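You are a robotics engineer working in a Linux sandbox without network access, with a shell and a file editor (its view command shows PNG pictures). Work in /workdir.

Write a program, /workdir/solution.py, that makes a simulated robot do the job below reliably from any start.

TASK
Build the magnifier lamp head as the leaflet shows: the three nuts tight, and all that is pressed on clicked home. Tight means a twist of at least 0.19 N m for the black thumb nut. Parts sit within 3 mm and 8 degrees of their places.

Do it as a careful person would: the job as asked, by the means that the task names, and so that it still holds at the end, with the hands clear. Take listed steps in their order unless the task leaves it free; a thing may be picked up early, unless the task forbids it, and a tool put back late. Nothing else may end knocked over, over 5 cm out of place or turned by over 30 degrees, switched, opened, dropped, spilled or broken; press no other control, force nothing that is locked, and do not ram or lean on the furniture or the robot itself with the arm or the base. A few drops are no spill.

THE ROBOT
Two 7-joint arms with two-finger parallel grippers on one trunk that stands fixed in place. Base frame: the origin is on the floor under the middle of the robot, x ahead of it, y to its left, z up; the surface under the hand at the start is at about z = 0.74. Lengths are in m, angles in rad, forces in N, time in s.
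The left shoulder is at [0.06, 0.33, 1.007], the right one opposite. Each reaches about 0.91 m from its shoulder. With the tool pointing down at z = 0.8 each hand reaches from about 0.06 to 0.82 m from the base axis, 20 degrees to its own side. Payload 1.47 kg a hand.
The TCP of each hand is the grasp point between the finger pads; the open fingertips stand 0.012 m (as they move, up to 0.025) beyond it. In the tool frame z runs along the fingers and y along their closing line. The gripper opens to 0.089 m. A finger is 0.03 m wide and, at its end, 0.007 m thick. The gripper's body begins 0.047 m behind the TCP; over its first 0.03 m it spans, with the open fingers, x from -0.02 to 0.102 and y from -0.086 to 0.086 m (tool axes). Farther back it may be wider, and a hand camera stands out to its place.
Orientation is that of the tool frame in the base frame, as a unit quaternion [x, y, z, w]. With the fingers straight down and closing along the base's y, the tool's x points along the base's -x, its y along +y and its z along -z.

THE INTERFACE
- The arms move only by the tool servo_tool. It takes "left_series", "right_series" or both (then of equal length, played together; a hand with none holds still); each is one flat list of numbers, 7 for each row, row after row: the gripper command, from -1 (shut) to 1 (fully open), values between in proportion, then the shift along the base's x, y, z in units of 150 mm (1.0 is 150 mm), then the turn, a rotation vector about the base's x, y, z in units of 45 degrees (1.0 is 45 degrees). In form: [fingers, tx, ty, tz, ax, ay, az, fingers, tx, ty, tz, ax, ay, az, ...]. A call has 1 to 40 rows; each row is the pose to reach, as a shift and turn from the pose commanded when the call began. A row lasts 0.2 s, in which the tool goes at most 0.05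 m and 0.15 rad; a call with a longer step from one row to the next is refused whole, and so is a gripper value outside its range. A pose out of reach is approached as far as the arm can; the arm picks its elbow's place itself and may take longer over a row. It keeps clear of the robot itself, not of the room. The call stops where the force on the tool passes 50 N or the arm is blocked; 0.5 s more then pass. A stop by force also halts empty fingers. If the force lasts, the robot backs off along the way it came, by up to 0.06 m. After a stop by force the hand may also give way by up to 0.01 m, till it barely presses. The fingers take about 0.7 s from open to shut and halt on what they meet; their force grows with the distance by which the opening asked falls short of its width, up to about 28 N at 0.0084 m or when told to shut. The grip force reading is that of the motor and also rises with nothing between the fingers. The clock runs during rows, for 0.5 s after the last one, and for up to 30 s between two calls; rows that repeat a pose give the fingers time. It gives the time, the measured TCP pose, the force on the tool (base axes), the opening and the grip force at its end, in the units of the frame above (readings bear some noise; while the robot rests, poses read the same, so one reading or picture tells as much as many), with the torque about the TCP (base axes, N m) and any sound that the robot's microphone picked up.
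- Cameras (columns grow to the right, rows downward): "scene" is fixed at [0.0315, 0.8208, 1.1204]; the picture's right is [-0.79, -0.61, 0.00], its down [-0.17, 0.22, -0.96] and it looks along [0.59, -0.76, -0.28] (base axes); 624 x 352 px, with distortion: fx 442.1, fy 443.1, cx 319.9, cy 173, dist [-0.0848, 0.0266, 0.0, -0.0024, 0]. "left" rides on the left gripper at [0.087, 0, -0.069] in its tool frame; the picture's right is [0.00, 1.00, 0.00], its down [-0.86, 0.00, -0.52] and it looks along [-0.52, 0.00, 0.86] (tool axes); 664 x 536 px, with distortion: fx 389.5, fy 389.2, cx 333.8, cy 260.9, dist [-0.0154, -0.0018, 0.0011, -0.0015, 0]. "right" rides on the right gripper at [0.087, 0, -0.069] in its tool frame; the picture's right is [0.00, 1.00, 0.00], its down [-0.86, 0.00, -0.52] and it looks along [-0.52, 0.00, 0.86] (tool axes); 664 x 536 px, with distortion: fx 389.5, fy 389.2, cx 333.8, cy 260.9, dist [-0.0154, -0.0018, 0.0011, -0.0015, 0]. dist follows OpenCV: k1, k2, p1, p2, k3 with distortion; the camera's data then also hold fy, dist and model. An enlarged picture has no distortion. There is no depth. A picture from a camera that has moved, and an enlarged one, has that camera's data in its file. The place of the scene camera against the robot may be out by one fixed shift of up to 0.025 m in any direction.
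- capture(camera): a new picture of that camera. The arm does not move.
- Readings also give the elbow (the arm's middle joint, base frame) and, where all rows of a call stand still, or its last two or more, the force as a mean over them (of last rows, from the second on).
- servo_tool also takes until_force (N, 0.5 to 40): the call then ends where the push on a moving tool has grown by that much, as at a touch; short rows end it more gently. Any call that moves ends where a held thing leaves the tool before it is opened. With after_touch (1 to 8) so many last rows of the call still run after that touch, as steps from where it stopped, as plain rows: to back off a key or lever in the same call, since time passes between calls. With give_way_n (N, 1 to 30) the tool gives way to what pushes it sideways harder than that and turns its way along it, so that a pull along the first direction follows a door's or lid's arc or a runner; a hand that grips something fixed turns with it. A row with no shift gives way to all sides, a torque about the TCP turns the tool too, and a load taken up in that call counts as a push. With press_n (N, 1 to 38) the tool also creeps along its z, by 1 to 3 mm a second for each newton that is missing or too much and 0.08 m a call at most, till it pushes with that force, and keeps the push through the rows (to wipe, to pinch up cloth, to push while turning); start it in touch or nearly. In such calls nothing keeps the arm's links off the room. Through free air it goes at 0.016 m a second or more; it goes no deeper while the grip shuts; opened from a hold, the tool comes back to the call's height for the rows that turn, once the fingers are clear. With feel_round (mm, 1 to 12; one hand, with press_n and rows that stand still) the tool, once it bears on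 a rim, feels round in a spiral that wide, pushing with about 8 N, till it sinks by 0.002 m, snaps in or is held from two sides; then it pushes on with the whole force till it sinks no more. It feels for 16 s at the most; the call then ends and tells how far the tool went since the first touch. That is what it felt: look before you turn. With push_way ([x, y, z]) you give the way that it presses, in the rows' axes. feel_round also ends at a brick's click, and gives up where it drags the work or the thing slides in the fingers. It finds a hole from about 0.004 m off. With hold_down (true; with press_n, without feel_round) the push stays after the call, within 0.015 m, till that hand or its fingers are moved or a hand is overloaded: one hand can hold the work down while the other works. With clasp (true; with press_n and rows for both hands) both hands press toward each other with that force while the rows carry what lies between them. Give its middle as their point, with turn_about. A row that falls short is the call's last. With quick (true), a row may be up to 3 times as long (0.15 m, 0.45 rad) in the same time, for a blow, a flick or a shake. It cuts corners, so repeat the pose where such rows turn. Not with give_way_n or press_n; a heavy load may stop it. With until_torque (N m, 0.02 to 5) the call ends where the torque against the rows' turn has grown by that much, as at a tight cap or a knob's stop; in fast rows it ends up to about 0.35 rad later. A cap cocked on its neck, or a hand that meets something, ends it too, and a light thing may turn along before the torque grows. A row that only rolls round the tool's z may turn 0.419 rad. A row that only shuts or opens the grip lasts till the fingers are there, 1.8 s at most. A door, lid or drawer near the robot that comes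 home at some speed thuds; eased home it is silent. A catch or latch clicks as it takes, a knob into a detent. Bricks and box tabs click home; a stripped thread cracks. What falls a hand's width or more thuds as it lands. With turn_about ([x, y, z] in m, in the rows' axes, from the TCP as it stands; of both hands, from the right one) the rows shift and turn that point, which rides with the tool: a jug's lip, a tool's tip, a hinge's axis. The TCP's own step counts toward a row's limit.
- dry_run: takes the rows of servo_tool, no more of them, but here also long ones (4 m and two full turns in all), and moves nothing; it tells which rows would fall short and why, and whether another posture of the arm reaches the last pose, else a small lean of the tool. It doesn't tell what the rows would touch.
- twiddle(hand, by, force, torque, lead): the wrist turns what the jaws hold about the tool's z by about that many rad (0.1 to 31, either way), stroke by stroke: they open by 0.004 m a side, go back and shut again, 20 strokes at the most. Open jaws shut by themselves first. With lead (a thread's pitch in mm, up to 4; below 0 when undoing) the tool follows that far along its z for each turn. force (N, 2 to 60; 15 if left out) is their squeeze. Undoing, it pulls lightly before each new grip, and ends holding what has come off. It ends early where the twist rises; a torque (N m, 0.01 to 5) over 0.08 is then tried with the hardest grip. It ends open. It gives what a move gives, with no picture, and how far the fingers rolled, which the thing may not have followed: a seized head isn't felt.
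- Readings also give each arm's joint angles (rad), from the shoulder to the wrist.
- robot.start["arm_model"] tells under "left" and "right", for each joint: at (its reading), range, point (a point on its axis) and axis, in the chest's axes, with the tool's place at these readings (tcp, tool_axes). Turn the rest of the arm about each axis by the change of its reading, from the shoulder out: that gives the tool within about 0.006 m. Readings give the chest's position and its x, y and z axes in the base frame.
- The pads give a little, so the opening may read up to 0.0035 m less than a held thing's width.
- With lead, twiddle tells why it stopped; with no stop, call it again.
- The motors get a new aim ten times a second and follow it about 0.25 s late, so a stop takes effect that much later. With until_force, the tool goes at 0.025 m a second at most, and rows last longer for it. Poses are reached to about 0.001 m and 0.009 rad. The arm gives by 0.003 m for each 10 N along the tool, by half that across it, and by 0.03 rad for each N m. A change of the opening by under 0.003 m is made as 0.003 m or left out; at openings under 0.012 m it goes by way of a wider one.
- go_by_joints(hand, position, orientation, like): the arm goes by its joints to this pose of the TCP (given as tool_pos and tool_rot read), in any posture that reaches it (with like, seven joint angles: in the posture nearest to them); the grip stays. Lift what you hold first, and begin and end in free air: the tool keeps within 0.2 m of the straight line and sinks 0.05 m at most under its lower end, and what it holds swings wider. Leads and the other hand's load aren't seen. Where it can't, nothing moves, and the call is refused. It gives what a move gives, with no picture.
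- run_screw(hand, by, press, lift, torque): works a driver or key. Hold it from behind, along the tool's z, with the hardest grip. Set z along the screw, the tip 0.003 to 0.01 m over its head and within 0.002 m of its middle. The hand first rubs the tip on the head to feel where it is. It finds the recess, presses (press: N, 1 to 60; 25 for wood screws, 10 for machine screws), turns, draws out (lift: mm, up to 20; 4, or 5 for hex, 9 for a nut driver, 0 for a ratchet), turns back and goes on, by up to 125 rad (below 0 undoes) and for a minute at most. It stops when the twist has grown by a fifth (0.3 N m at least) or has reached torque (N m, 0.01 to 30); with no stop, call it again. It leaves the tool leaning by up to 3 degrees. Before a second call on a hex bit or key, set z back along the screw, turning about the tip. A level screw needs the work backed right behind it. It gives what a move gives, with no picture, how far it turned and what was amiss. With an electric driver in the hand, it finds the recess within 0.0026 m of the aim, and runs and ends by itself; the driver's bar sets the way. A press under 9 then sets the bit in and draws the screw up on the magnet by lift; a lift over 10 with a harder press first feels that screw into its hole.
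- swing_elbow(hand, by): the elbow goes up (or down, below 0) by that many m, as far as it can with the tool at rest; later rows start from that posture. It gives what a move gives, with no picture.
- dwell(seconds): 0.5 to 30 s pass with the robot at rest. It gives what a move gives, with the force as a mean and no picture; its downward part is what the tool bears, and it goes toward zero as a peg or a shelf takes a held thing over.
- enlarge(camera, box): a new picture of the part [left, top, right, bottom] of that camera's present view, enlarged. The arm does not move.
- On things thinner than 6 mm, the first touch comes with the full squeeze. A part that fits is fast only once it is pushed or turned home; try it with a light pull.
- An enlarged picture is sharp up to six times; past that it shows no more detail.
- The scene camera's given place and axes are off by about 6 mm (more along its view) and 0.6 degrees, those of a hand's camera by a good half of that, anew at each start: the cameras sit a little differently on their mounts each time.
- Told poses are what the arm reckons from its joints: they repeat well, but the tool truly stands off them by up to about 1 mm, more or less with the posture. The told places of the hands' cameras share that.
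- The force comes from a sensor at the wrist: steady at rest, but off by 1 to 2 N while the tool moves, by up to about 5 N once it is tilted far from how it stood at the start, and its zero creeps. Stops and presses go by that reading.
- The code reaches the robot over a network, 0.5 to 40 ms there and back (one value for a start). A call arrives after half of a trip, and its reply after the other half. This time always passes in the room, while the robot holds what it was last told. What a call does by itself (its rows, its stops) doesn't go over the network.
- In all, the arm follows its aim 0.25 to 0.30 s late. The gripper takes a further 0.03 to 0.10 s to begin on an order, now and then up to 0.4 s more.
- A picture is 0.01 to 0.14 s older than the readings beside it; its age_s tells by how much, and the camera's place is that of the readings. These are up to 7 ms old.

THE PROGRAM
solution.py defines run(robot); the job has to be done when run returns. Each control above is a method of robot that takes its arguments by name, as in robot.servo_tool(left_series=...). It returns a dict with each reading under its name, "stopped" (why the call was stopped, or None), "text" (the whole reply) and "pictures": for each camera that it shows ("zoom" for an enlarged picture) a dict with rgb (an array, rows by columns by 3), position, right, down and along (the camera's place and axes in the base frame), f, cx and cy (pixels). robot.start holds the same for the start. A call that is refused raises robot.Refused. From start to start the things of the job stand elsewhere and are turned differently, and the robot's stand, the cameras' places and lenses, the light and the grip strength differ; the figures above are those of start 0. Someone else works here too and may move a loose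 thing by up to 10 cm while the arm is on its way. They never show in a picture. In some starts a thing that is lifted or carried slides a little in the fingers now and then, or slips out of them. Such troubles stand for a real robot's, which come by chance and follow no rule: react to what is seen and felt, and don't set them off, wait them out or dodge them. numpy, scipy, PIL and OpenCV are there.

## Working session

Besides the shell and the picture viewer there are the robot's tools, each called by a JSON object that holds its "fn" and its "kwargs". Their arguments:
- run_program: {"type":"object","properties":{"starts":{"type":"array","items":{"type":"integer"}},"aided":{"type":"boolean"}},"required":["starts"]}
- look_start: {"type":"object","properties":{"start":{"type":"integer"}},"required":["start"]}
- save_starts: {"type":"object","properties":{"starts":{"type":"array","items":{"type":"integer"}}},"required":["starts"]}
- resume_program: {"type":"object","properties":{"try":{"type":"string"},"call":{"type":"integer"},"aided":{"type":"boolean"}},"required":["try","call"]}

Start 0 reads:
time_s: 0.0
left_tool_pos: [0.4241, 0.1857, 1.007]
left_tool_rot: [0.0, 1.0, 0.0, 0.0]
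left_contact_force: [0.0, 0.0, 0.0]
left_torque: [0.0, 0.0, 0.0]
left_finger_gap: 0.0888
left_grasp_force: 0.1
left_joint angles: [0.672, -0.297, -0.264, 2.218, -0.082, 1.211, -2.693]
left_elbow: [0.0401, 0.364, 1.3019]
right_tool_pos: [0.4475, -0.1183, 0.999]
right_tool_rot: [0.0, 1.0, 0.0, 0.0]
right_contact_force: [0.0, 0.0, 0.0]
right_torque: [0.0, 0.0, 0.0]
right_finger_gap: 0.0888
right_grasp_force: 0.1
right_joint angles: [0.639, -0.113, -0.133, 2.073, -0.016, 1.182, -2.628]
right_elbow: [0.0791, -0.3249, 1.304]
chest position: [0.0001, 0.0002, 1.0069]
chest axes: [[1.0, 0.0, 0.0], [0.0, 1.0, 0.0], [0.0, 0.0, 1.0]]
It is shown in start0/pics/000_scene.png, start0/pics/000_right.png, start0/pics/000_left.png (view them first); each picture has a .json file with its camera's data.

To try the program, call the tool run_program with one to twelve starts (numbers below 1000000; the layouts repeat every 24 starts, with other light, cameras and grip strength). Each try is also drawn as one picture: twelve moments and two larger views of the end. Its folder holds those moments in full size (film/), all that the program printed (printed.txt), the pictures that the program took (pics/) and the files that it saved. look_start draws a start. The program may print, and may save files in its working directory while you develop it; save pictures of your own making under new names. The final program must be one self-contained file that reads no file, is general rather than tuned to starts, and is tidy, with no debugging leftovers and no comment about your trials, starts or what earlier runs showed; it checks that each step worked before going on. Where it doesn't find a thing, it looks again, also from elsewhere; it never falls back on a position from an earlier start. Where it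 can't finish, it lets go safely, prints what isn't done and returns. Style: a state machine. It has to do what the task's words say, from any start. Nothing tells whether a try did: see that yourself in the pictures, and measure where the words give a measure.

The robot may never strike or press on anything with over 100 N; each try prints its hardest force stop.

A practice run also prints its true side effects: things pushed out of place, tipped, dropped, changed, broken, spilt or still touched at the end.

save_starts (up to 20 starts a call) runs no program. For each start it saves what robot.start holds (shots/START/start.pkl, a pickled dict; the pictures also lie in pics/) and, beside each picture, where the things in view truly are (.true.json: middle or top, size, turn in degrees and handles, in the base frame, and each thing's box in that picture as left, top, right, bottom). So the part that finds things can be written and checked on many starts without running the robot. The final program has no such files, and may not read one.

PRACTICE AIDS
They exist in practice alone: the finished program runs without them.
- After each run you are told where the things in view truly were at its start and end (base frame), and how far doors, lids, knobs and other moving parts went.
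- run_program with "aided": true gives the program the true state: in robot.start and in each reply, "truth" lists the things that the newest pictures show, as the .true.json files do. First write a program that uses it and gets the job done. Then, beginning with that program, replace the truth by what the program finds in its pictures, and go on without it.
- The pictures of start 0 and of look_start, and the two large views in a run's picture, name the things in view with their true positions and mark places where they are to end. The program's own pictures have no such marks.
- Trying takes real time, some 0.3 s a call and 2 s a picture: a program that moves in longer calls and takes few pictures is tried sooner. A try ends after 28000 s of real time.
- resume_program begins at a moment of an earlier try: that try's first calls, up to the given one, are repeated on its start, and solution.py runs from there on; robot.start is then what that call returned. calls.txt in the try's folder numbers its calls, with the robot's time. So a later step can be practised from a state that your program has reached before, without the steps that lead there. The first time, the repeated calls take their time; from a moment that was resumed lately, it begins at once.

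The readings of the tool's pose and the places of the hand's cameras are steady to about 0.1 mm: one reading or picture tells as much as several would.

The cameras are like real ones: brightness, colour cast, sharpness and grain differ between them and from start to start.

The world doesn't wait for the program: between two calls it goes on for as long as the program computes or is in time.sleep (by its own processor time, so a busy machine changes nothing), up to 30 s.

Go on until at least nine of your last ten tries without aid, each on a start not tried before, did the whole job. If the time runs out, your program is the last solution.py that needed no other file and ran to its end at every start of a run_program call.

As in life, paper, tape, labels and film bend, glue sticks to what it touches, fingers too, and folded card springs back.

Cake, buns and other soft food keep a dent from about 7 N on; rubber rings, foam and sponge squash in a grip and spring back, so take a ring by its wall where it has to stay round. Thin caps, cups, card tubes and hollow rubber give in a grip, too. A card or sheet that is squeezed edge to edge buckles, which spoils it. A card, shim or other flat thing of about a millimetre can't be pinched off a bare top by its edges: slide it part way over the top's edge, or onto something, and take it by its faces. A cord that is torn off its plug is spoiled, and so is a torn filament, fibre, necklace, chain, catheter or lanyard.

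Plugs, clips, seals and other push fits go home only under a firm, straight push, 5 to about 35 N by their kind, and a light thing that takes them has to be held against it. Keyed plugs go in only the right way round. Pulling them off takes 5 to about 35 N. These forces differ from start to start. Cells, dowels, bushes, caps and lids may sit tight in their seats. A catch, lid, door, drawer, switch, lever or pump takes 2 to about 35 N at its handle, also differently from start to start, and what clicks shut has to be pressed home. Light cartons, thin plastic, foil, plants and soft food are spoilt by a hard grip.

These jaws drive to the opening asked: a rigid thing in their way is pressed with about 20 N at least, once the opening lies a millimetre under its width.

```bash
cd /workdir; ls -laR . | head -50; cat start0/pics/*.json; nproc; free -g; python3 -c "import cv2, scipy, numpy; print(cv2.__version__, scipy.__version__, numpy.__version__)"
```

```text
.:
total 16
drwxr-xr-x  4 agent agent 4096 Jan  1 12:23 .
drwxr-xr-x 22 root  root  4096 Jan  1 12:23 ..
drwxr-xr-x  2 agent agent 4096 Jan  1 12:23 pics
drwxr-xr-x  3 agent agent 4096 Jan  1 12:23 start0

./pics:
total 8
drwxr-xr-x 2 agent agent 4096 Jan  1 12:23 .
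drwxr-xr-x 4 agent agent 4096 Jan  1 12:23 ..

./start0:
total 12
drwxr-xr-x 3 agent agent 4096 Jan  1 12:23 .
drwxr-xr-x 4 agent agent 4096 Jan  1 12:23 ..
drwxr-xr-x 2 agent agent 4096 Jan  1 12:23 pics

./start0/pics:
total 1196
drwxr-xr-x 2 agent agent   4096 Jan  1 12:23 .
drwxr-xr-x 3 agent agent   4096 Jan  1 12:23 ..
-rw-r--r-- 1 agent agent    274 Jan  1  1970 000_left.json
-rw-r--r-- 1 agent agent 438849 Jan  1  1970 000_left.png
-rw-r--r-- 1 agent agent    274 Jan  1  1970 000_right.json
-rw-r--r-- 1 agent agent 425295 Jan  1  1970 000_right.png
-rw-r--r-- 1 agent agent    274 Jan  1  1970 000_scene.json
-rw-r--r-- 1 agent agent 335050 Jan  1  1970 000_scene.png
{"position": [0.3373, 0.1855, 1.0771], "right": [-0.0004, 1.0, -0.0002], "down": [0.8563, 0.0004, 0.5164], "along": [0.5164, -0.0, -0.8563], "f": 389.5, "cx": 333.8, "cy": 260.9, "fy": 389.2, "dist": [-0.0154, -0.0018, 0.0011, -0.0015, 0], "model": "radial", "age_s": 0.032}{"position": [0.3608, -0.1177, 1.0683], "right": [-0.0004, 1.0, 0.0005], "down": [0.8561, 0.0001, 0.517], "along": [0.517, 0.0006, -0.8561], "f": 389.5, "cx": 333.8, "cy": 260.9, "fy": 389.2, "dist": [-0.0154, -0.0018, 0.0011, -0.0015, 0], "model": "radial", "age_s": 0.028}{"position": [0.0315, 0.8208, 1.1204], "right": [-0.7887, -0.6148, 0.0], "down": [-0.1746, 0.224, -0.9588], "along": [0.5895, -0.7562, -0.2841], "f": 442.1, "cx": 319.9, "cy": 173.0, "fy": 443.1, "dist": [-0.0848, 0.0266, 0.0, -0.0024, 0], "model": "radial", "age_s": 0.047}2
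               total        used        free      shared  buff/cache   available
Mem:               3           0           3           0           0           3
Swap:              0           0           0
4.12.0 1.16.1 2.3.5
```

View /workdir/start0/pics/000_scene.png

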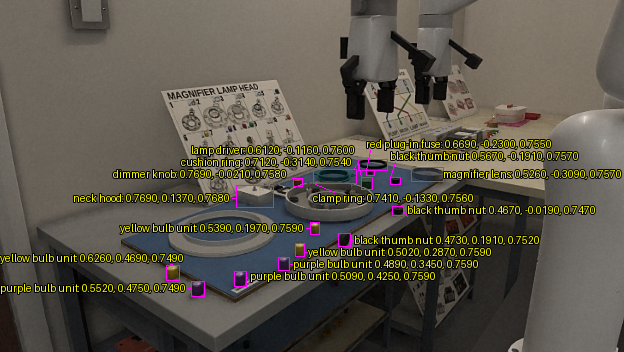

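View /workdir/start0/pics/000_right.png

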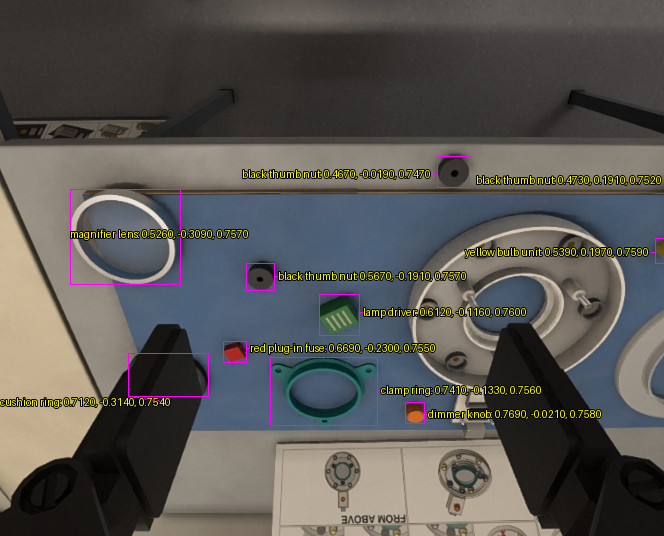

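View /workdir/start0/pics/000_left.png

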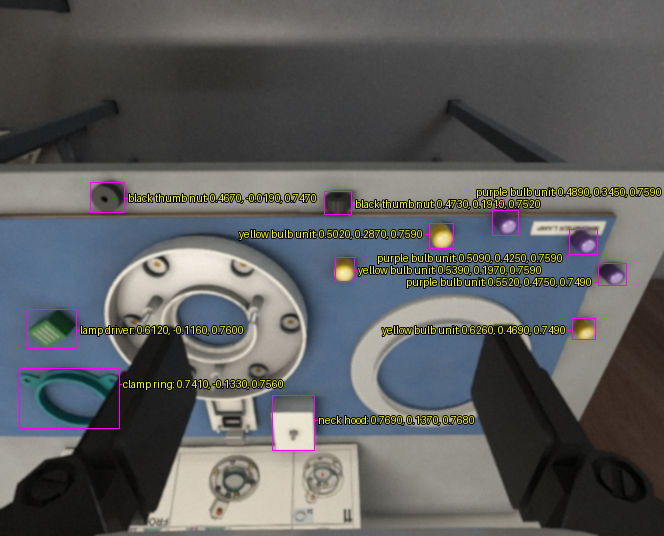

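{"fn": "save_starts", "kwargs": {"starts": [0,1,2,3,4,5,6,7,8,9,10,11,12,13,14,15,16,17,18,19]}}

```text
shots/0: start.pkl, pics/000_scene.true.json, pics/000_right.true.json, pics/000_left.true.json
shots/1: start.pkl, pics/000_scene.true.json, pics/000_right.true.json, pics/000_left.true.json
shots/2: start.pkl, pics/000_scene.true.json, pics/000_right.true.json, pics/000_left.true.json
shots/3: start.pkl, pics/000_scene.true.json, pics/000_right.true.json, pics/000_left.true.json
shots/4: start.pkl, pics/000_scene.true.json, pics/000_right.true.json, pics/000_left.true.json
shots/5: start.pkl, pics/000_scene.true.json, pics/000_right.true.json, pics/000_left.true.json
shots/6: start.pkl, pics/000_scene.true.json, pics/000_right.true.json, pics/000_left.true.json
shots/7: start.pkl, pics/000_scene.true.json, pics/000_right.true.json, pics/000_left.true.json
shots/8: start.pkl, pics/000_scene.true.json, pics/000_right.true.json, pics/000_left.true.json
shots/9: start.pkl, pics/000_scene.true.json, pics/000_right.true.json, pics/000_left.true.json
shots/10: start.pkl, pics/000_scene.true.json, pics/000_right.true.json, pics/000_left.true.json
shots/11: start.pkl, pics/000_scene.true.json, pics/000_right.true.json, pics/000_left.true.json
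shots/12: start.pkl, pics/000_scene.true.json, pics/000_right.true.json, pics/000_left.true.json
shots/13: start.pkl, pics/000_scene.true.json, pics/000_right.true.json, pics/000_left.true.json
shots/14: start.pkl, pics/000_scene.true.json, pics/000_right.true.json, pics/000_left.true.json
shots/15: start.pkl, pics/000_scene.true.json, pics/000_right.true.json, pics/000_left.true.json
shots/16: start.pkl, pics/000_scene.true.json, pics/000_right.true.json, pics/000_left.true.json
shots/17: start.pkl, pics/000_scene.true.json, pics/000_right.true.json, pics/000_left.true.json
shots/18: start.pkl, pics/000_scene.true.json, pics/000_right.true.json, pics/000_left.true.json
shots/19: start.pkl, pics/000_scene.true.json, pics/000_right.true.json, pics/000_left.true.json
```

```bash
cd /workdir; cat > solution.py <<'E'
def run(robot):
    print(robot.start.keys())
    for k,v in robot.start.items():
        if k not in('pictures',): print(k, v)
    r=robot.enlarge(camera='scene', box=[150,70,320,200])
    r=robot.enlarge(camera='scene', box=[155,75,265,140])
    r=robot.enlarge(camera='scene', box=[185,115,310,190])
    r=robot.enlarge(camera='scene', box=[350,50,480,150])
    r=robot.enlarge(camera='scene', box=[270,160,390,230])
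    r=robot.enlarge(camera='left', box=[90,220,330,460])
    r=robot.enlarge(camera='right', box=[260,400,560,536])
    print(r.keys()); print(r['text'])
E
```

```text
(no output)
```

{"fn": "run_program", "kwargs": {"starts": [0], "aided": true}}

```text
start 0: the program ran to its end; ended at 0 s after 7 calls; force stops 0; side effects: none; picture: runs/002_start0/film.png
truly, at the start (base frame, m): cushion ring middle [0.712, -0.314, 0.754], turned -44.0 degrees; magnifier lens middle [0.526, -0.309, 0.757], turned 35.0 degrees; clamp ring middle [0.741, -0.133, 0.756], turned -90.0 degrees; black thumb nut middle [0.473, 0.191, 0.752], turned 92.0 degrees; black thumb nut middle [0.467, -0.019, 0.747], turned 45.0 degrees; black thumb nut middle [0.567, -0.191, 0.757], turned -98.0 degrees; yellow bulb unit middle [0.539, 0.197, 0.759], turned -90.0 degrees; yellow bulb unit middle [0.626, 0.469, 0.749], turned -40.0 degrees; yellow bulb unit middle [0.502, 0.287, 0.759], turned 111.0 degrees; purple bulb unit middle [0.489, 0.345, 0.759], turned -44.0 degrees; purple bulb unit middle [0.509, 0.425, 0.759], turned 92.0 degrees; purple bulb unit middle [0.552, 0.475, 0.749], turned -154.0 degrees; lamp driver middle [0.612, -0.116, 0.76], turned 119.0 degrees; red plug-in fuse middle [0.669, -0.23, 0.755], turned -161.0 degrees; neck hood middle [0.769, 0.137, 0.768], turned -90.0 degrees; dimmer knob middle [0.769, -0.021, 0.758], turned -90.0 degrees
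truly, at the end (base frame, m): cushion ring middle [0.712, -0.314, 0.754], turned -44.0 degrees; magnifier lens middle [0.526, -0.309, 0.757], turned 35.0 degrees; clamp ring middle [0.741, -0.133, 0.756], turned -90.0 degrees; black thumb nut middle [0.473, 0.191, 0.752], turned 92.0 degrees; black thumb nut middle [0.467, -0.019, 0.747], turned 45.0 degrees; black thumb nut middle [0.567, -0.191, 0.757], turned -98.0 degrees; yellow bulb unit middle [0.539, 0.197, 0.759], turned -90.0 degrees; yellow bulb unit middle [0.626, 0.469, 0.749], turned -40.0 degrees; yellow bulb unit middle [0.502, 0.287, 0.759], turned 111.0 degrees; purple bulb unit middle [0.489, 0.345, 0.759], turned -44.0 degrees; purple bulb unit middle [0.509, 0.425, 0.759], turned 92.0 degrees; purple bulb unit middle [0.552, 0.475, 0.749], turned -154.0 degrees; lamp driver middle [0.612, -0.116, 0.76], turned 119.0 degrees; red plug-in fuse middle [0.669, -0.23, 0.755], turned -161.0 degrees; neck hood middle [0.769, 0.137, 0.768], turned -90.0 degrees; dimmer knob middle [0.769, -0.021, 0.758], turned -90.0 degrees
w': 92.0, 'tilt': 0, 'foot_top_z': [0.75, 0.768]}, {'name': 'purple bulb unit', 'centre': [0.552, 0.475, 0.749], 'size': [0.018, 0.018, 0.018], 'yaw': -154.0, 'tilt': 0, 'foot_top_z': [0.74, 0.758]}, {'name': 'lamp driver', 'centre': [0.612, -0.116, 0.76], 'size': [0.032, 0.026, 0.021], 'yaw': 119.0, 'tilt': 0, 'foot_top_z': [0.75, 0.771]}, {'name': 'red plug-in fuse', 'centre': [0.669, -0.23, 0.755], 'size': [0.018, 0.01, 0.019], 'yaw': -161.0, 'tilt': 90, 'foot_top_z': [0.75, 0.76]}, {'name': 'neck hood', 'centre': [0.769, 0.137, 0.768], 'size': [0.049, 0.075, 0.037], 'yaw': -90.0, 'tilt': 0, 'foot_top_z': [0.75, 0.787]}, {'name': 'dimmer knob', 'centre': [0.769, -0.021, 0.758], 'size':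 [0.022, 0.021, 0.016], 'yaw': -90.0, 'tilt': 0, 'foot_top_z': [0.75, 0.765]}]
arm_model {'left': {'at': [0.67248, -0.29618, -0.2632, 2.21814, -0.08133, 1.21126, -2.69252], 'range': [[-3.05433, 3.05433], [-2.02458, 2.05949], [-3.05433, 3.05433], [-0.05236, 3.15905], [-3.05433, 3.05433], [-1.65806, 3.10669], [-3.05433, 3.05433]], 'point': [[0.06, 0.33, 0.0], [0.06, 0.33, 0.0], [-0.0069, 0.3833, 0.2802], [0.0395, 0.3638, 0.295], [0.3556, 0.2186, 0.2468], [0.3556, 0.2186, 0.2468], [0.4241, 0.1856, 0.1498]], 'axis': [[0.0, 0.0, -1.0], [0.6229, 0.7823, 0.0], [0.2284, -0.1818, -0.9564], [0.4067, 0.9104, -0.076], [-0.8434, 0.4061, 0.3519], [0.4339, 0.901, 0.0001], [0.0, -0.0001, 1.0]], 'slides': [False, False, False, False, False, False, False], 'tcp': [0.4241, 0.1856, 0.0], 'tool_axes': [[-1.0, -0.0003, 0.0], [-0.0003, 1.0, 0.0001], [0.0, 0.0001, -1.0]]}, 'right': {'at': [0.63862, -0.1138, -0.1323, 2.07258, -0.01606, 1.18141, -2.62881], 'range': [[-3.05433, 3.05433], [-2.02458, 2.05949], [-3.05433, 3.05433], [-0.05236, 3.15905], [-3.05433, 3.05433], [-1.65806, 3.10669], [-3.05433, 3.05433]], 'point': [[0.06, -0.33, 0.0], [0.06, -0.33, 0.0], [0.0333, -0.3498, 0.2911], [0.0789, -0.3246, 0.297], [0.3812, -0.1556, 0.2388], [0.3812, -0.1556, 0.2388], [0.4475, -0.1183, 0.1419]], 'axis': [[0.0, 0.0, 1.0], [-0.5961, 0.8029, 0.0], [-0.0912, -0.0677, 0.9935], [-0.4856, 0.8741, 0.015], [0.8061, 0.4543, -0.3792], [-0.491, 0.8712, 0.0001], [0.0003, 0.0003, -1.0]], 'slides': [False, False, False, False, False, False, False], 'tcp': [0.4475, -0.1183, -0.0079], 'tool_axes': [[-1.0, -0.0004, -0.0003], [-0.0004, 1.0, 0.0003], [0.0003, 0.0003, -1.0]]}}
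dict_keys(['stopped', 'text', '2.18 times; it has an f, cx and cy of its own', 'truth', 'pictures'])
2.18 times; it has an f, cx and cy of its own
```

```bash
cd /workdir; ls -R runs | head -60; cat runs/002_start0/calls.txt; head -c 3000 runs/002_start0/printed.txt; cat shots/0/pics/000_left.true.json; ls shots/0/pics
```

```text
runs:
002_start0

runs/002_start0:
calls.txt
film
film.png
pics
printed.txt
solution.py

runs/002_start0/film:
00_0s.png
01_0s.png
02_0s.png
03_0s.png
04_0s.png
05_0s.png
06_0s.png
07_0s.png
08_0s.png
09_0s.png
10_0s.png
11_0s.png

runs/002_start0/pics:
000_left.json
000_left.png
000_right.json
000_right.png
000_scene.json
000_scene.png
001_zoom.json
001_zoom.png
002_zoom.json
002_zoom.png
003_zoom.json
003_zoom.png
004_zoom.json
004_zoom.png
005_zoom.json
005_zoom.png
006_zoom.json
006_zoom.png
007_zoom.json
007_zoom.png
1 0.0 s enlarge
2 0.0 s enlarge
3 0.1 s enlarge
4 0.1 s enlarge
5 0.1 s enlarge
6 0.1 s enlarge
7 0.1 s enlarge
dict_keys(['stopped', 'text', 'time_s', 'left_tool_pos', 'left_tool_rot', 'left_contact_force', 'left_torque', 'left_finger_gap', 'left_grasp_force', 'left_joint angles', 'left_elbow', 'right_tool_pos', 'right_tool_rot', 'right_contact_force', 'right_torque', 'right_finger_gap', 'right_grasp_force', 'right_joint angles', 'right_elbow', 'chest position', 'chest axes', 'truth', 'pictures', 'arm_model'])
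stopped None
text time_s: 0.0
left_tool_pos: [0.4241, 0.1857, 1.007]
left_tool_rot: [0.0, 1.0, 0.0, 0.0]
left_contact_force: [0.0, 0.0, 0.0]
left_torque: [0.0, 0.0, 0.0]
left_finger_gap: 0.0888
left_grasp_force: 0.1
left_joint angles: [0.672, -0.297, -0.264, 2.218, -0.082, 1.211, -2.693]
left_elbow: [0.0401, 0.364, 1.3019]
right_tool_pos: [0.4475, -0.1183, 0.999]
right_tool_rot: [0.0, 1.0, 0.0, 0.0]
right_contact_force: [0.0, 0.0, 0.0]
right_torque: [0.0, 0.0, 0.0]
right_finger_gap: 0.0888
right_grasp_force: 0.1
right_joint angles: [0.639, -0.113, -0.133, 2.073, -0.016, 1.182, -2.628]
right_elbow: [0.0791, -0.3249, 1.304]
chest position: [0.0001, 0.0002, 1.0069]
chest axes: [[1.0, 0.0, 0.0], [0.0, 1.0, 0.0], [0.0, 0.0, 1.0]]
time_s 0.0
left_tool_pos [0.4241, 0.1857, 1.007]
left_tool_rot [0.0, 1.0, 0.0, 0.0]
left_contact_force [0.0, 0.0, 0.0]
left_torque [0.0, 0.0, 0.0]
left_finger_gap 0.0888
left_grasp_force 0.1
left_joint angles [0.672, -0.297, -0.264, 2.218, -0.082, 1.211, -2.693]
left_elbow [0.0401, 0.364, 1.3019]
right_tool_pos [0.4475, -0.1183, 0.999]
right_tool_rot [0.0, 1.0, 0.0, 0.0]
right_contact_force [0.0, 0.0, 0.0]
right_torque [0.0, 0.0, 0.0]
right_finger_gap 0.0888
right_grasp_force 0.1
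right_joint angles [0.639, -0.113, -0.133, 2.073, -0.016, 1.182, -2.628]
right_elbow [0.0791, -0.3249, 1.304]
chest position [0.0001, 0.0002, 1.0069]
chest axes [[1.0, 0.0, 0.0], [0.0, 1.0, 0.0], [0.0, 0.0, 1.0]]
truth [{'name': 'cushion ring', 'centre': [0.712, -0.314, 0.754], 'size': [0.09, 0.09, 0.009], 'yaw': -44.0, 'tilt': 0, 'foot_top_z': [0.75, 0.759]}, {'name': 'magnifier lens', 'centre': [0.526, -0.309, 0.757], 'size': [0.09, 0.09, 0.015], 'yaw': 35.0, 'tilt': 0, 'foot_top_z': [0.75, 0.765]}, {'name': 'clamp ring', 'centre': [0.741, -0.133, 0.756], 'size': [0.123, 0.118, 0.013], 'yaw': -90.0, 'tilt': 0, 'foot_top_z': [0.75, 0.763]}, {'name': 'black thumb nut', 'centre': [0.473, 0.191, 0.752], 'size': [0.025, 0.024, 0.014], 'yaw': 92.0, 'tilt': 90, 'foot_top_z': [0.736, 0.767]}, {'name': 'black thumb nut', 'centre': [0.467, -0.019, 0.747], 'size': [0.025, 0.024, 0.014], 'yaw': 45.0, 'tilt': 0, 'foot_top_z': [0.74, 0.754]}, {'name': 'black thumb nut', 'centre': [0.567, -0.191, 0.757], 'size': [0.025, 0.024, 0.014], 'yaw': -98.0, 'tilt': 0, 'foot_top_z': [0.75, 0.764]}, {'name': 'yellow bulb unit', 'centre': [0.539, 0.197, 0.759], 'size': [0.018, 0.018, 0.018], 'yaw': -90.0, 'tilt': 0, 'foot_top_z': [0.75, 0.768]}, {'name': 'yellow bulb unit', 'centre': [0.626, 0.469, 0.749], 'size': [0.018, 0.018, 0.018], 'yaw': -40.0, 'tilt': 0, 'foot_top_z': [0{"time_s": 0.0, "things": [{"name": "cushion ring", "centre": [0.712, -0.314, 0.754], "size": [0.09, 0.09, 0.009], "yaw": -44.0, "tilt": 0, "foot_top_z": [0.75, 0.759]}, {"name": "magnifier lens", "centre": [0.526, -0.309, 0.757], "size": [0.09, 0.09, 0.015], "yaw": 35.0, "tilt": 0, "foot_top_z": [0.75, 0.765]}, {"name": "clamp ring", "centre": [0.741, -0.133, 0.756], "size": [0.123, 0.118, 0.013], "yaw": -90.0, "tilt": 0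, "foot_top_z": [0.75, 0.763], "box": [19, 368, 119, 428]}, {"name": "black thumb nut", "centre": [0.473, 0.191, 0.752], "size": [0.025, 0.024, 0.014], "yaw": 92.0, "tilt": 90, "foot_top_z": [0.736, 0.767], "box": [324, 191, 351, 214]}, {"name": "black thumb nut", "centre": [0.467, -0.019, 0.747], "size": [0.025, 0.024, 0.014], "yaw": 45.0, "tilt": 0, "foot_top_z": [0.74, 0.754], "box": [90, 182, 124, 212]}, {"name": "black thumb nut", "centre": [0.567, -0.191, 0.757], "size": [0.025, 0.024, 0.014], "yaw": -98.0, "tilt": 0, "foot_top_z": [0.75, 0.764]}, {"name": "yellow bulb unit", "centre": [0.539, 0.197, 0.759], "size": [0.018, 0.018, 0.018], "yaw": -90.0, "tilt": 0, "foot_top_z": [0.75, 0.768], "box": [335, 257, 354, 281]}, {"name": "yellow bulb unit", "centre": [0.626, 0.469, 0.749], "size": [0.018, 0.018, 0.018], "yaw": -40.0, "tilt": 0, "foot_top_z": [0.74, 0.758], "box": [572, 318, 595, 339]}, {"name": "yellow bulb unit", "centre": [0.502, 0.287, 0.759], "size": [0.018, 0.018, 0.018], "yaw": 111.0, "tilt": 0, "foot_top_z": [0.75, 0.768], "box": [429, 223, 453, 248]}, {"name": "purple bulb unit", "centre": [0.489, 0.345, 0.759], "size": [0.018, 0.018, 0.018], "yaw": -44.0, "tilt": 0, "foot_top_z": [0.75, 0.768], "box": [492, 210, 518, 235]}, {"name": "purple bulb unit", "centre": [0.509, 0.425, 0.759], "size": [0.018, 0.018, 0.018], "yaw": 92.0, "tilt": 0, "foot_top_z": [0.75, 0.768], "box": [569, 229, 597, 254]}, {"name": "purple bulb unit", "centre": [0.552, 0.475, 0.749], "size": [0.018, 0.018, 0.018], "yaw": -154.0, "tilt": 0, "foot_top_z": [0.74, 0.758], "box": [598, 263, 626, 285]}, {"name": "lamp driver", "centre": [0.612, -0.116, 0.76], "size": [0.032, 0.026, 0.021], "yaw": 119.0, "tilt": 0, "foot_top_z": [0.75, 0.771], "box": [27, 309, 76, 348]}, {"name":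 "red plug-in fuse", "centre": [0.669, -0.23, 0.755], "size": [0.018, 0.01, 0.019], "yaw": -161.0, "tilt": 90, "foot_top_z": [0.75, 0.76]}, {"name": "neck hood", "centre": [0.769, 0.137, 0.768], "size": [0.049, 0.075, 0.037], "yaw": -90.0, "tilt": 0, "foot_top_z": [0.75, 0.787], "box": [272, 395, 314, 450]}, {"name": "dimmer knob", "centre": [0.769, -0.021, 0.758], "size": [0.022, 0.021, 0.016], "yaw": -90.0, "tilt": 0, "foot_top_z": [0.75, 0.765]}]}000_left.json
000_left.png
000_left.true.json
000_right.json
000_right.png
000_right.true.json
000_scene.json
000_scene.png
000_scene.true.json
```

View /workdir/runs/002_start0/film.png

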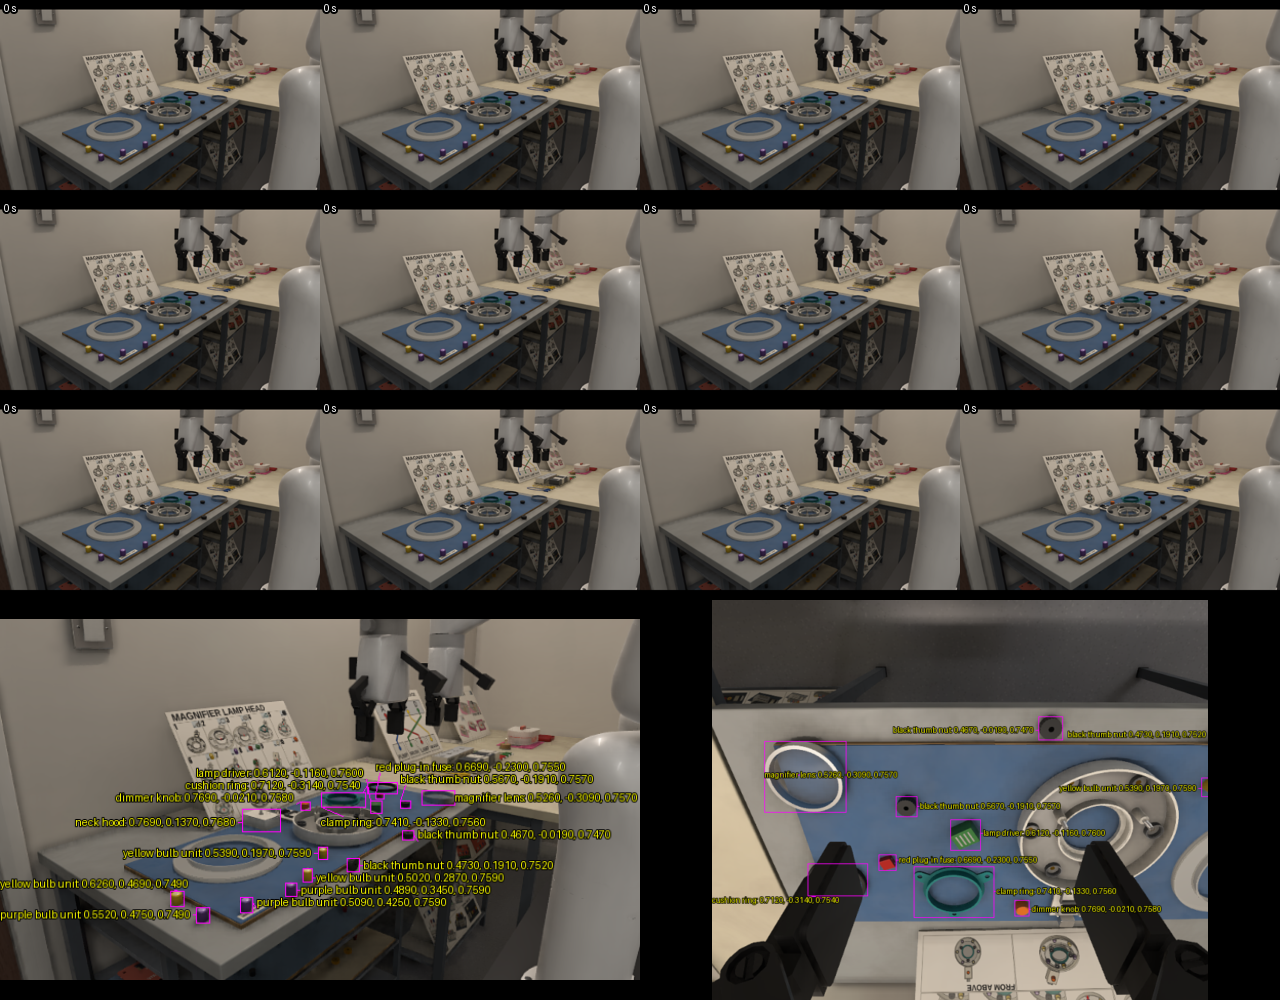

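View /workdir/runs/002_start0/pics/001_zoom.png

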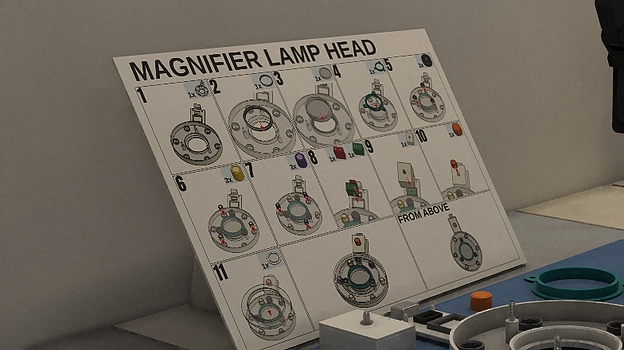

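View /workdir/runs/002_start0/pics/006_zoom.png

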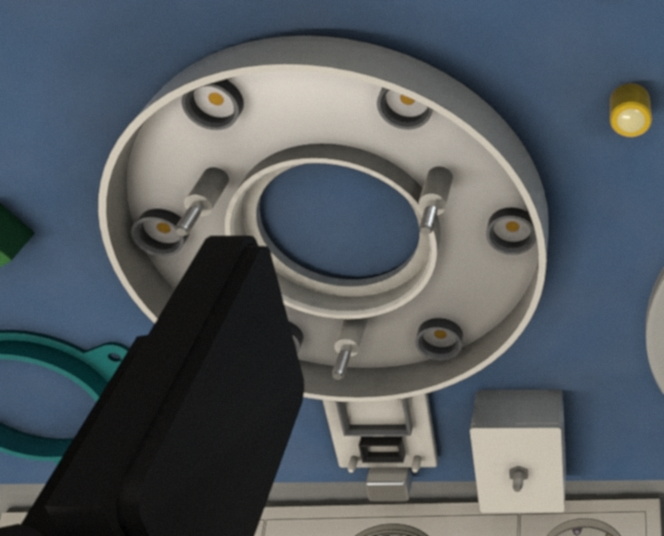

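```bash
cd /workdir; cat > lib0.py <<'E'
import numpy as np, cv2
from scipy.spatial.transform import Rotation as Rot
DOWN=Rot.from_quat([0,1,0,0])
class B:
    def __init__(s,robot):
        s.r=robot; s.last=dict(robot.start); s.g={'left':1,'right':1}
    def upd(s,r):
        s.last.update(r); return r
    def pos(s,h): return np.array(s.last[h+'_tool_pos'])
    def rot(s,h): return Rot.from_quat(s.last[h+'_tool_rot'])
    def move(s,h,p,R=None,g=None,step=0.04,astep=0.13,hold=0,**kw):
        if g is not None: s.g[h]=g
        p0=s.pos(h);R0=s.rot(h)
        d=np.array(p)-p0
        rv=np.zeros(3) if R is None else (R*R0.inv()).as_rotvec()
        n=int(max(1,np.ceil(np.linalg.norm(d)/step),np.ceil(np.linalg.norm(rv)/astep)))
        rows=[]
        for i in list(range(1,n+1))+[n]*hold:
            rows+=[s.g[h]]+list(d*i/n/0.15)+list(rv*i/n/(np.pi/4))
        return s.upd(s.r.servo_tool(**{h+'_series':[float(x) for x in rows]},**kw))
def ori(yaw=0,pitch=0):
    return Rot.from_euler('z',yaw,degrees=True)*Rot.from_euler('y',-pitch,degrees=True)*DOWN
E
cat lib0.py > solution.py; cat >> solution.py <<'E'
def run(robot):
    b=B(robot)
    r=b.move('right',[0.4,-0.3,1.0])
    print(r['text']); print(r['pictures'].keys())
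    r=b.move('left',[0.66,0.06,0.93],ori(0,25))
    print(r['text'])
    robot.capture(camera='left')
    for y in (0,130,260):
      for x in (60,240,420):
        robot.enlarge(camera='left',box=[x,y,x+200,y+160])
E
```

```text
(no output)
```

{"fn": "run_program", "kwargs": {"starts": [0], "aided": true}}

```text
start 0: the program ran to its end; ended at 5 s after 12 calls; force stops 0; side effects: none; picture: runs/003_start0/film.png
truly, at the start (base frame, m): cushion ring middle [0.712, -0.314, 0.754], turned -44.0 degrees; magnifier lens middle [0.526, -0.309, 0.757], turned 35.0 degrees; clamp ring middle [0.741, -0.133, 0.756], turned -90.0 degrees; black thumb nut middle [0.473, 0.191, 0.752], turned 92.0 degrees; black thumb nut middle [0.467, -0.019, 0.747], turned 45.0 degrees; black thumb nut middle [0.567, -0.191, 0.757], turned -98.0 degrees; yellow bulb unit middle [0.539, 0.197, 0.759], turned -90.0 degrees; yellow bulb unit middle [0.626, 0.469, 0.749], turned -40.0 degrees; yellow bulb unit middle [0.502, 0.287, 0.759], turned 111.0 degrees; purple bulb unit middle [0.489, 0.345, 0.759], turned -44.0 degrees; purple bulb unit middle [0.509, 0.425, 0.759], turned 92.0 degrees; purple bulb unit middle [0.552, 0.475, 0.749], turned -154.0 degrees; lamp driver middle [0.612, -0.116, 0.76], turned 119.0 degrees; red plug-in fuse middle [0.669, -0.23, 0.755], turned -161.0 degrees; neck hood middle [0.769, 0.137, 0.768], turned -90.0 degrees; dimmer knob middle [0.769, -0.021, 0.758], turned -90.0 degrees
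truly, at the end (base frame, m): cushion ring middle [0.712, -0.314, 0.754], turned -44.0 degrees; magnifier lens middle [0.526, -0.309, 0.757], turned 35.0 degrees; clamp ring middle [0.741, -0.133, 0.756], turned -90.0 degrees; black thumb nut middle [0.473, 0.191, 0.752], turned 92.0 degrees; black thumb nut middle [0.467, -0.019, 0.747], turned 45.0 degrees; black thumb nut middle [0.567, -0.191, 0.757], turned -98.0 degrees; yellow bulb unit middle [0.539, 0.197, 0.759], turned -90.0 degrees; yellow bulb unit middle [0.626, 0.469, 0.749], turned -40.0 degrees; yellow bulb unit middle [0.502, 0.287, 0.759], turned 111.0 degrees; purple bulb unit middle [0.489, 0.345, 0.759], turned -44.0 degrees; purple bulb unit middle [0.509, 0.425, 0.759], turned 92.0 degrees; purple bulb unit middle [0.552, 0.475, 0.749], turned -154.0 degrees; lamp driver middle [0.612, -0.116, 0.76], turned 119.0 degrees; red plug-in fuse middle [0.669, -0.23, 0.755], turned -161.0 degrees; neck hood middle [0.769, 0.137, 0.768], turned -90.0 degrees; dimmer knob middle [0.769, -0.021, 0.758], turned -90.0 degrees
time_s: 2.4
left_tool_pos: [0.4241, 0.1857, 1.007]
left_tool_rot: [0.0, 1.0, 0.0, 0.0]
left_contact_force: [0.0, 0.2, 0.3]
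left_torque: [-0.03, 0.01, 0.0]
left_finger_gap: 0.0888
left_grasp_force: 0.0
left_joint angles: [0.672, -0.297, -0.264, 2.218, -0.082, 1.211, -2.693]
left_elbow: [0.0401, 0.364, 1.3019]
right_tool_pos: [0.4006, -0.2993, 0.9999]
right_tool_rot: [0.0, 1.0, 0.0, 0.0]
right_contact_force: [-0.2, -0.1, 0.1]
right_torque: [0.01, -0.02, 0.01]
right_finger_gap: 0.0888
right_grasp_force: 0.1
right_joint angles: [0.469, -0.485, -0.321, 2.379, -0.157, 1.229, -2.906]
right_elbow: [-0.015, -0.3872, 1.2891]
right joints allow a turn about the tool's z of: [6.283, -1.222]
chest position: [0.0001, 0.0002, 1.0069]
chest axes: [[1.0, 0.0, 0.0], [0.0, 1.0, 0.0], [0.0, 0.0, 1.0]]
dict_keys([])
time_s: 4.5
left_tool_pos: [0.6597, 0.0599, 0.93]
left_tool_rot: [-0.001, 0.977, 0.001, 0.214]
left_contact_force: [-0.2, 0.0, 0.3]
left_torque: [0.0, -0.02, 0.0]
left_finger_gap: 0.0888
left_grasp_force: 0.2
left_joint angles: [0.667, 0.428, -0.232, 1.74, -0.173, 0.606, -2.543]
left_elbow: [0.1991, 0.2362, 1.2522]
right_tool_pos: [0.4006, -0.2992, 0.9999]
right_tool_rot: [0.0, 1.0, 0.0, 0.0]
right_contact_force: [-0.1, 0.4, 0.7]
right_torque: [-0.04, -0.02, 0.0]
right_finger_gap: 0.0888
right_grasp_force: 0.0
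right_joint angles: [0.469, -0.485, -0.321, 2.381, -0.157, 1.229, -2.906]
right_elbow: [-0.015, -0.3872, 1.2891]
left joints allow a turn about the tool's z of: [0.698, -6.283]
chest position: [0.0001, 0.0002, 1.0069]
chest axes: [[1.0, -0.0001, 0.0], [0.0001, 1.0, 0.0], [0.0, 0.0, 1.0]]
```

```bash
cd /workdir; ls runs/003_start0/pics; cat > mont.py <<'E'
import sys,cv2,numpy as np
# usage: mont.py out cols scale rot files...
out,cols,sc,rot=sys.argv[1],int(sys.argv[2]),float(sys.argv[3]),int(sys.argv[4])
ims=[cv2.imread(f) for f in sys.argv[5:]]
if rot: ims=[i[::-1,::-1].copy() for i in ims]
ims=[cv2.resize(i,None,fx=sc,fy=sc,interpolation=cv2.INTER_AREA if sc<1 else cv2.INTER_CUBIC) for i in ims]
for i,f in zip(ims,sys.argv[5:]): cv2.putText(i,'/'.join(f.split('/')[-3:]).replace('pics/','')[-34:],(3,12),0,0.4,(0,255,255),1)
h=max(i.shape[0] for i in ims);w=max(i.shape[1] for i in ims)
rows=(len(ims)+cols-1)//cols
M=np.zeros((rows*h,cols*w,3),np.uint8)
for k,i in enumerate(ims): M[k//cols*h:k//cols*h+i.shape[0],k%cols*w:k%cols*w+i.shape[1]]=i
cv2.imwrite(out,M)
E
python3 mont.py /tmp/a.png 1 1.5 1 runs/003_start0/pics/003_left.png
```

```text
000_left.json
000_left.png
000_right.json
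000_right.png
000_scene.json
000_scene.png
003_left.json
003_left.png
004_zoom.json
004_zoom.png
005_zoom.json
005_zoom.png
006_zoom.json
006_zoom.png
007_zoom.json
007_zoom.png
008_zoom.json
008_zoom.png
009_zoom.json
009_zoom.png
010_zoom.json
010_zoom.png
011_zoom.json
011_zoom.png
012_zoom.json
012_zoom.png
```

View /tmp/a.png

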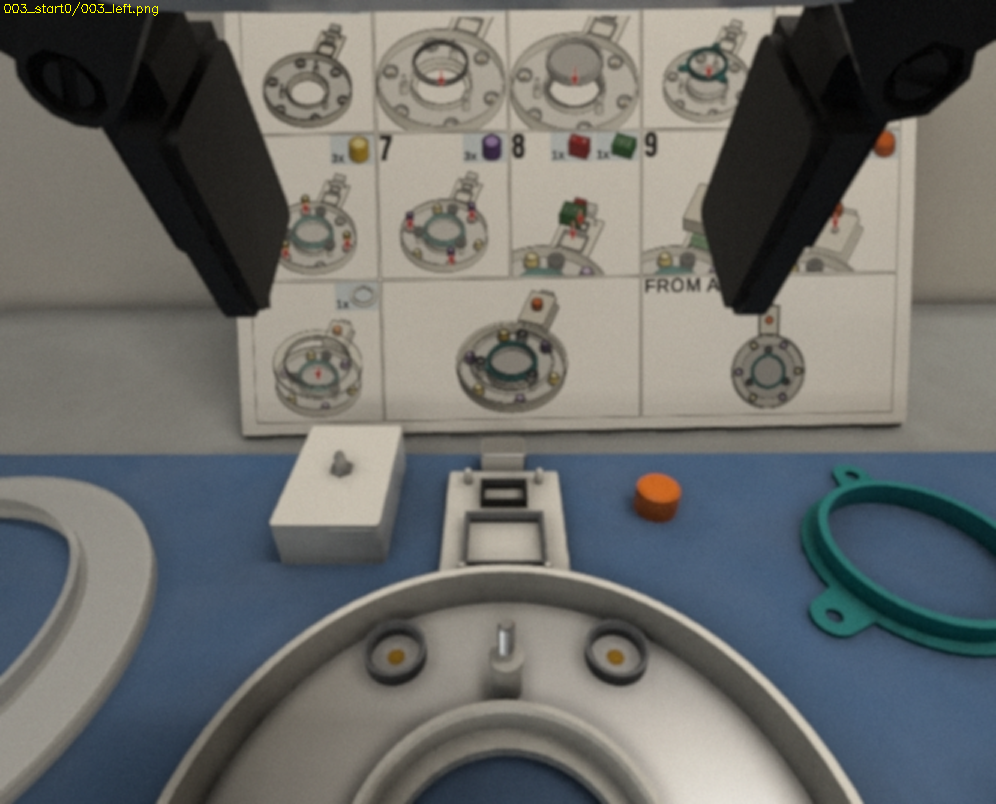

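```bash
cd /workdir; python3 mont.py /tmp/a.png 3 1 0 shots/{0,1,2,3,4,5,6,7,8,9,10,11}/pics/000_scene.png; python3 mont.py /tmp/b.png 3 1 0 shots/{12,13,14,15,16,17,18,19}/pics/000_scene.png
cat lib0.py > solution.py; cat >> solution.py <<'E'
def proj(pic,P):
    d=np.array(P)-pic['position']; z=d@pic['along']
    return np.array([pic['cx']+pic['f']*(d@pic['right'])/z,pic['cy']+pic['f']*(d@pic['down'])/z])
def run(robot):
    b=B(robot)
    r=b.move('right',[0.4,-0.3,1.0])
    r=b.move('left',[0.68,0.06,1.0],ori(0,25))
    robot.capture(camera='left')
    r=b.move('left',[0.70,0.06,1.0],ori(0,45))
    robot.capture(camera='left')
    for y in (60,180,300):
      for x in (100,250,400):
        robot.enlarge(camera='left',box=[x,y,x+170,y+137])
E
```

```text
(no output)
```

{"fn": "run_program", "kwargs": {"starts": [0], "aided": true}}

```text
start 0: the program ran to its end; ended at 6 s after 14 calls; force stops 0; side effects: none; picture: runs/004_start0/film.png
truly, at the start (base frame, m): cushion ring middle [0.712, -0.314, 0.754], turned -44.0 degrees; magnifier lens middle [0.526, -0.309, 0.757], turned 35.0 degrees; clamp ring middle [0.741, -0.133, 0.756], turned -90.0 degrees; black thumb nut middle [0.473, 0.191, 0.752], turned 92.0 degrees; black thumb nut middle [0.467, -0.019, 0.747], turned 45.0 degrees; black thumb nut middle [0.567, -0.191, 0.757], turned -98.0 degrees; yellow bulb unit middle [0.539, 0.197, 0.759], turned -90.0 degrees; yellow bulb unit middle [0.626, 0.469, 0.749], turned -40.0 degrees; yellow bulb unit middle [0.502, 0.287, 0.759], turned 111.0 degrees; purple bulb unit middle [0.489, 0.345, 0.759], turned -44.0 degrees; purple bulb unit middle [0.509, 0.425, 0.759], turned 92.0 degrees; purple bulb unit middle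 [0.552, 0.475, 0.749], turned -154.0 degrees; lamp driver middle [0.612, -0.116, 0.76], turned 119.0 degrees; red plug-in fuse middle [0.669, -0.23, 0.755], turned -161.0 degrees; neck hood middle [0.769, 0.137, 0.768], turned -90.0 degrees; dimmer knob middle [0.769, -0.021, 0.758], turned -90.0 degrees
truly, at the end (base frame, m): cushion ring middle [0.712, -0.314, 0.754], turned -44.0 degrees; magnifier lens middle [0.526, -0.309, 0.757], turned 35.0 degrees; clamp ring middle [0.741, -0.133, 0.756], turned -90.0 degrees; black thumb nut middle [0.473, 0.191, 0.752], turned 92.0 degrees; black thumb nut middle [0.467, -0.019, 0.747], turned 45.0 degrees; black thumb nut middle [0.567, -0.191, 0.757], turned -98.0 degrees; yellow bulb unit middle [0.539, 0.197, 0.759], turned -90.0 degrees; yellow bulb unit middle [0.626, 0.469, 0.749], turned -40.0 degrees; yellow bulb unit middle [0.502, 0.287, 0.759], turned 111.0 degrees; purple bulb unit middle [0.489, 0.345, 0.759], turned -44.0 degrees; purple bulb unit middle [0.509, 0.425, 0.759], turned 92.0 degrees; purple bulb unit middle [0.552, 0.475, 0.749], turned -154.0 degrees; lamp driver middle [0.612, -0.116, 0.76], turned 119.0 degrees; red plug-in fuse middle [0.669, -0.23, 0.755], turned -161.0 degrees; neck hood middle [0.769, 0.137, 0.768], turned -90.0 degrees; dimmer knob middle [0.769, -0.021, 0.758], turned -90.0 degrees
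```

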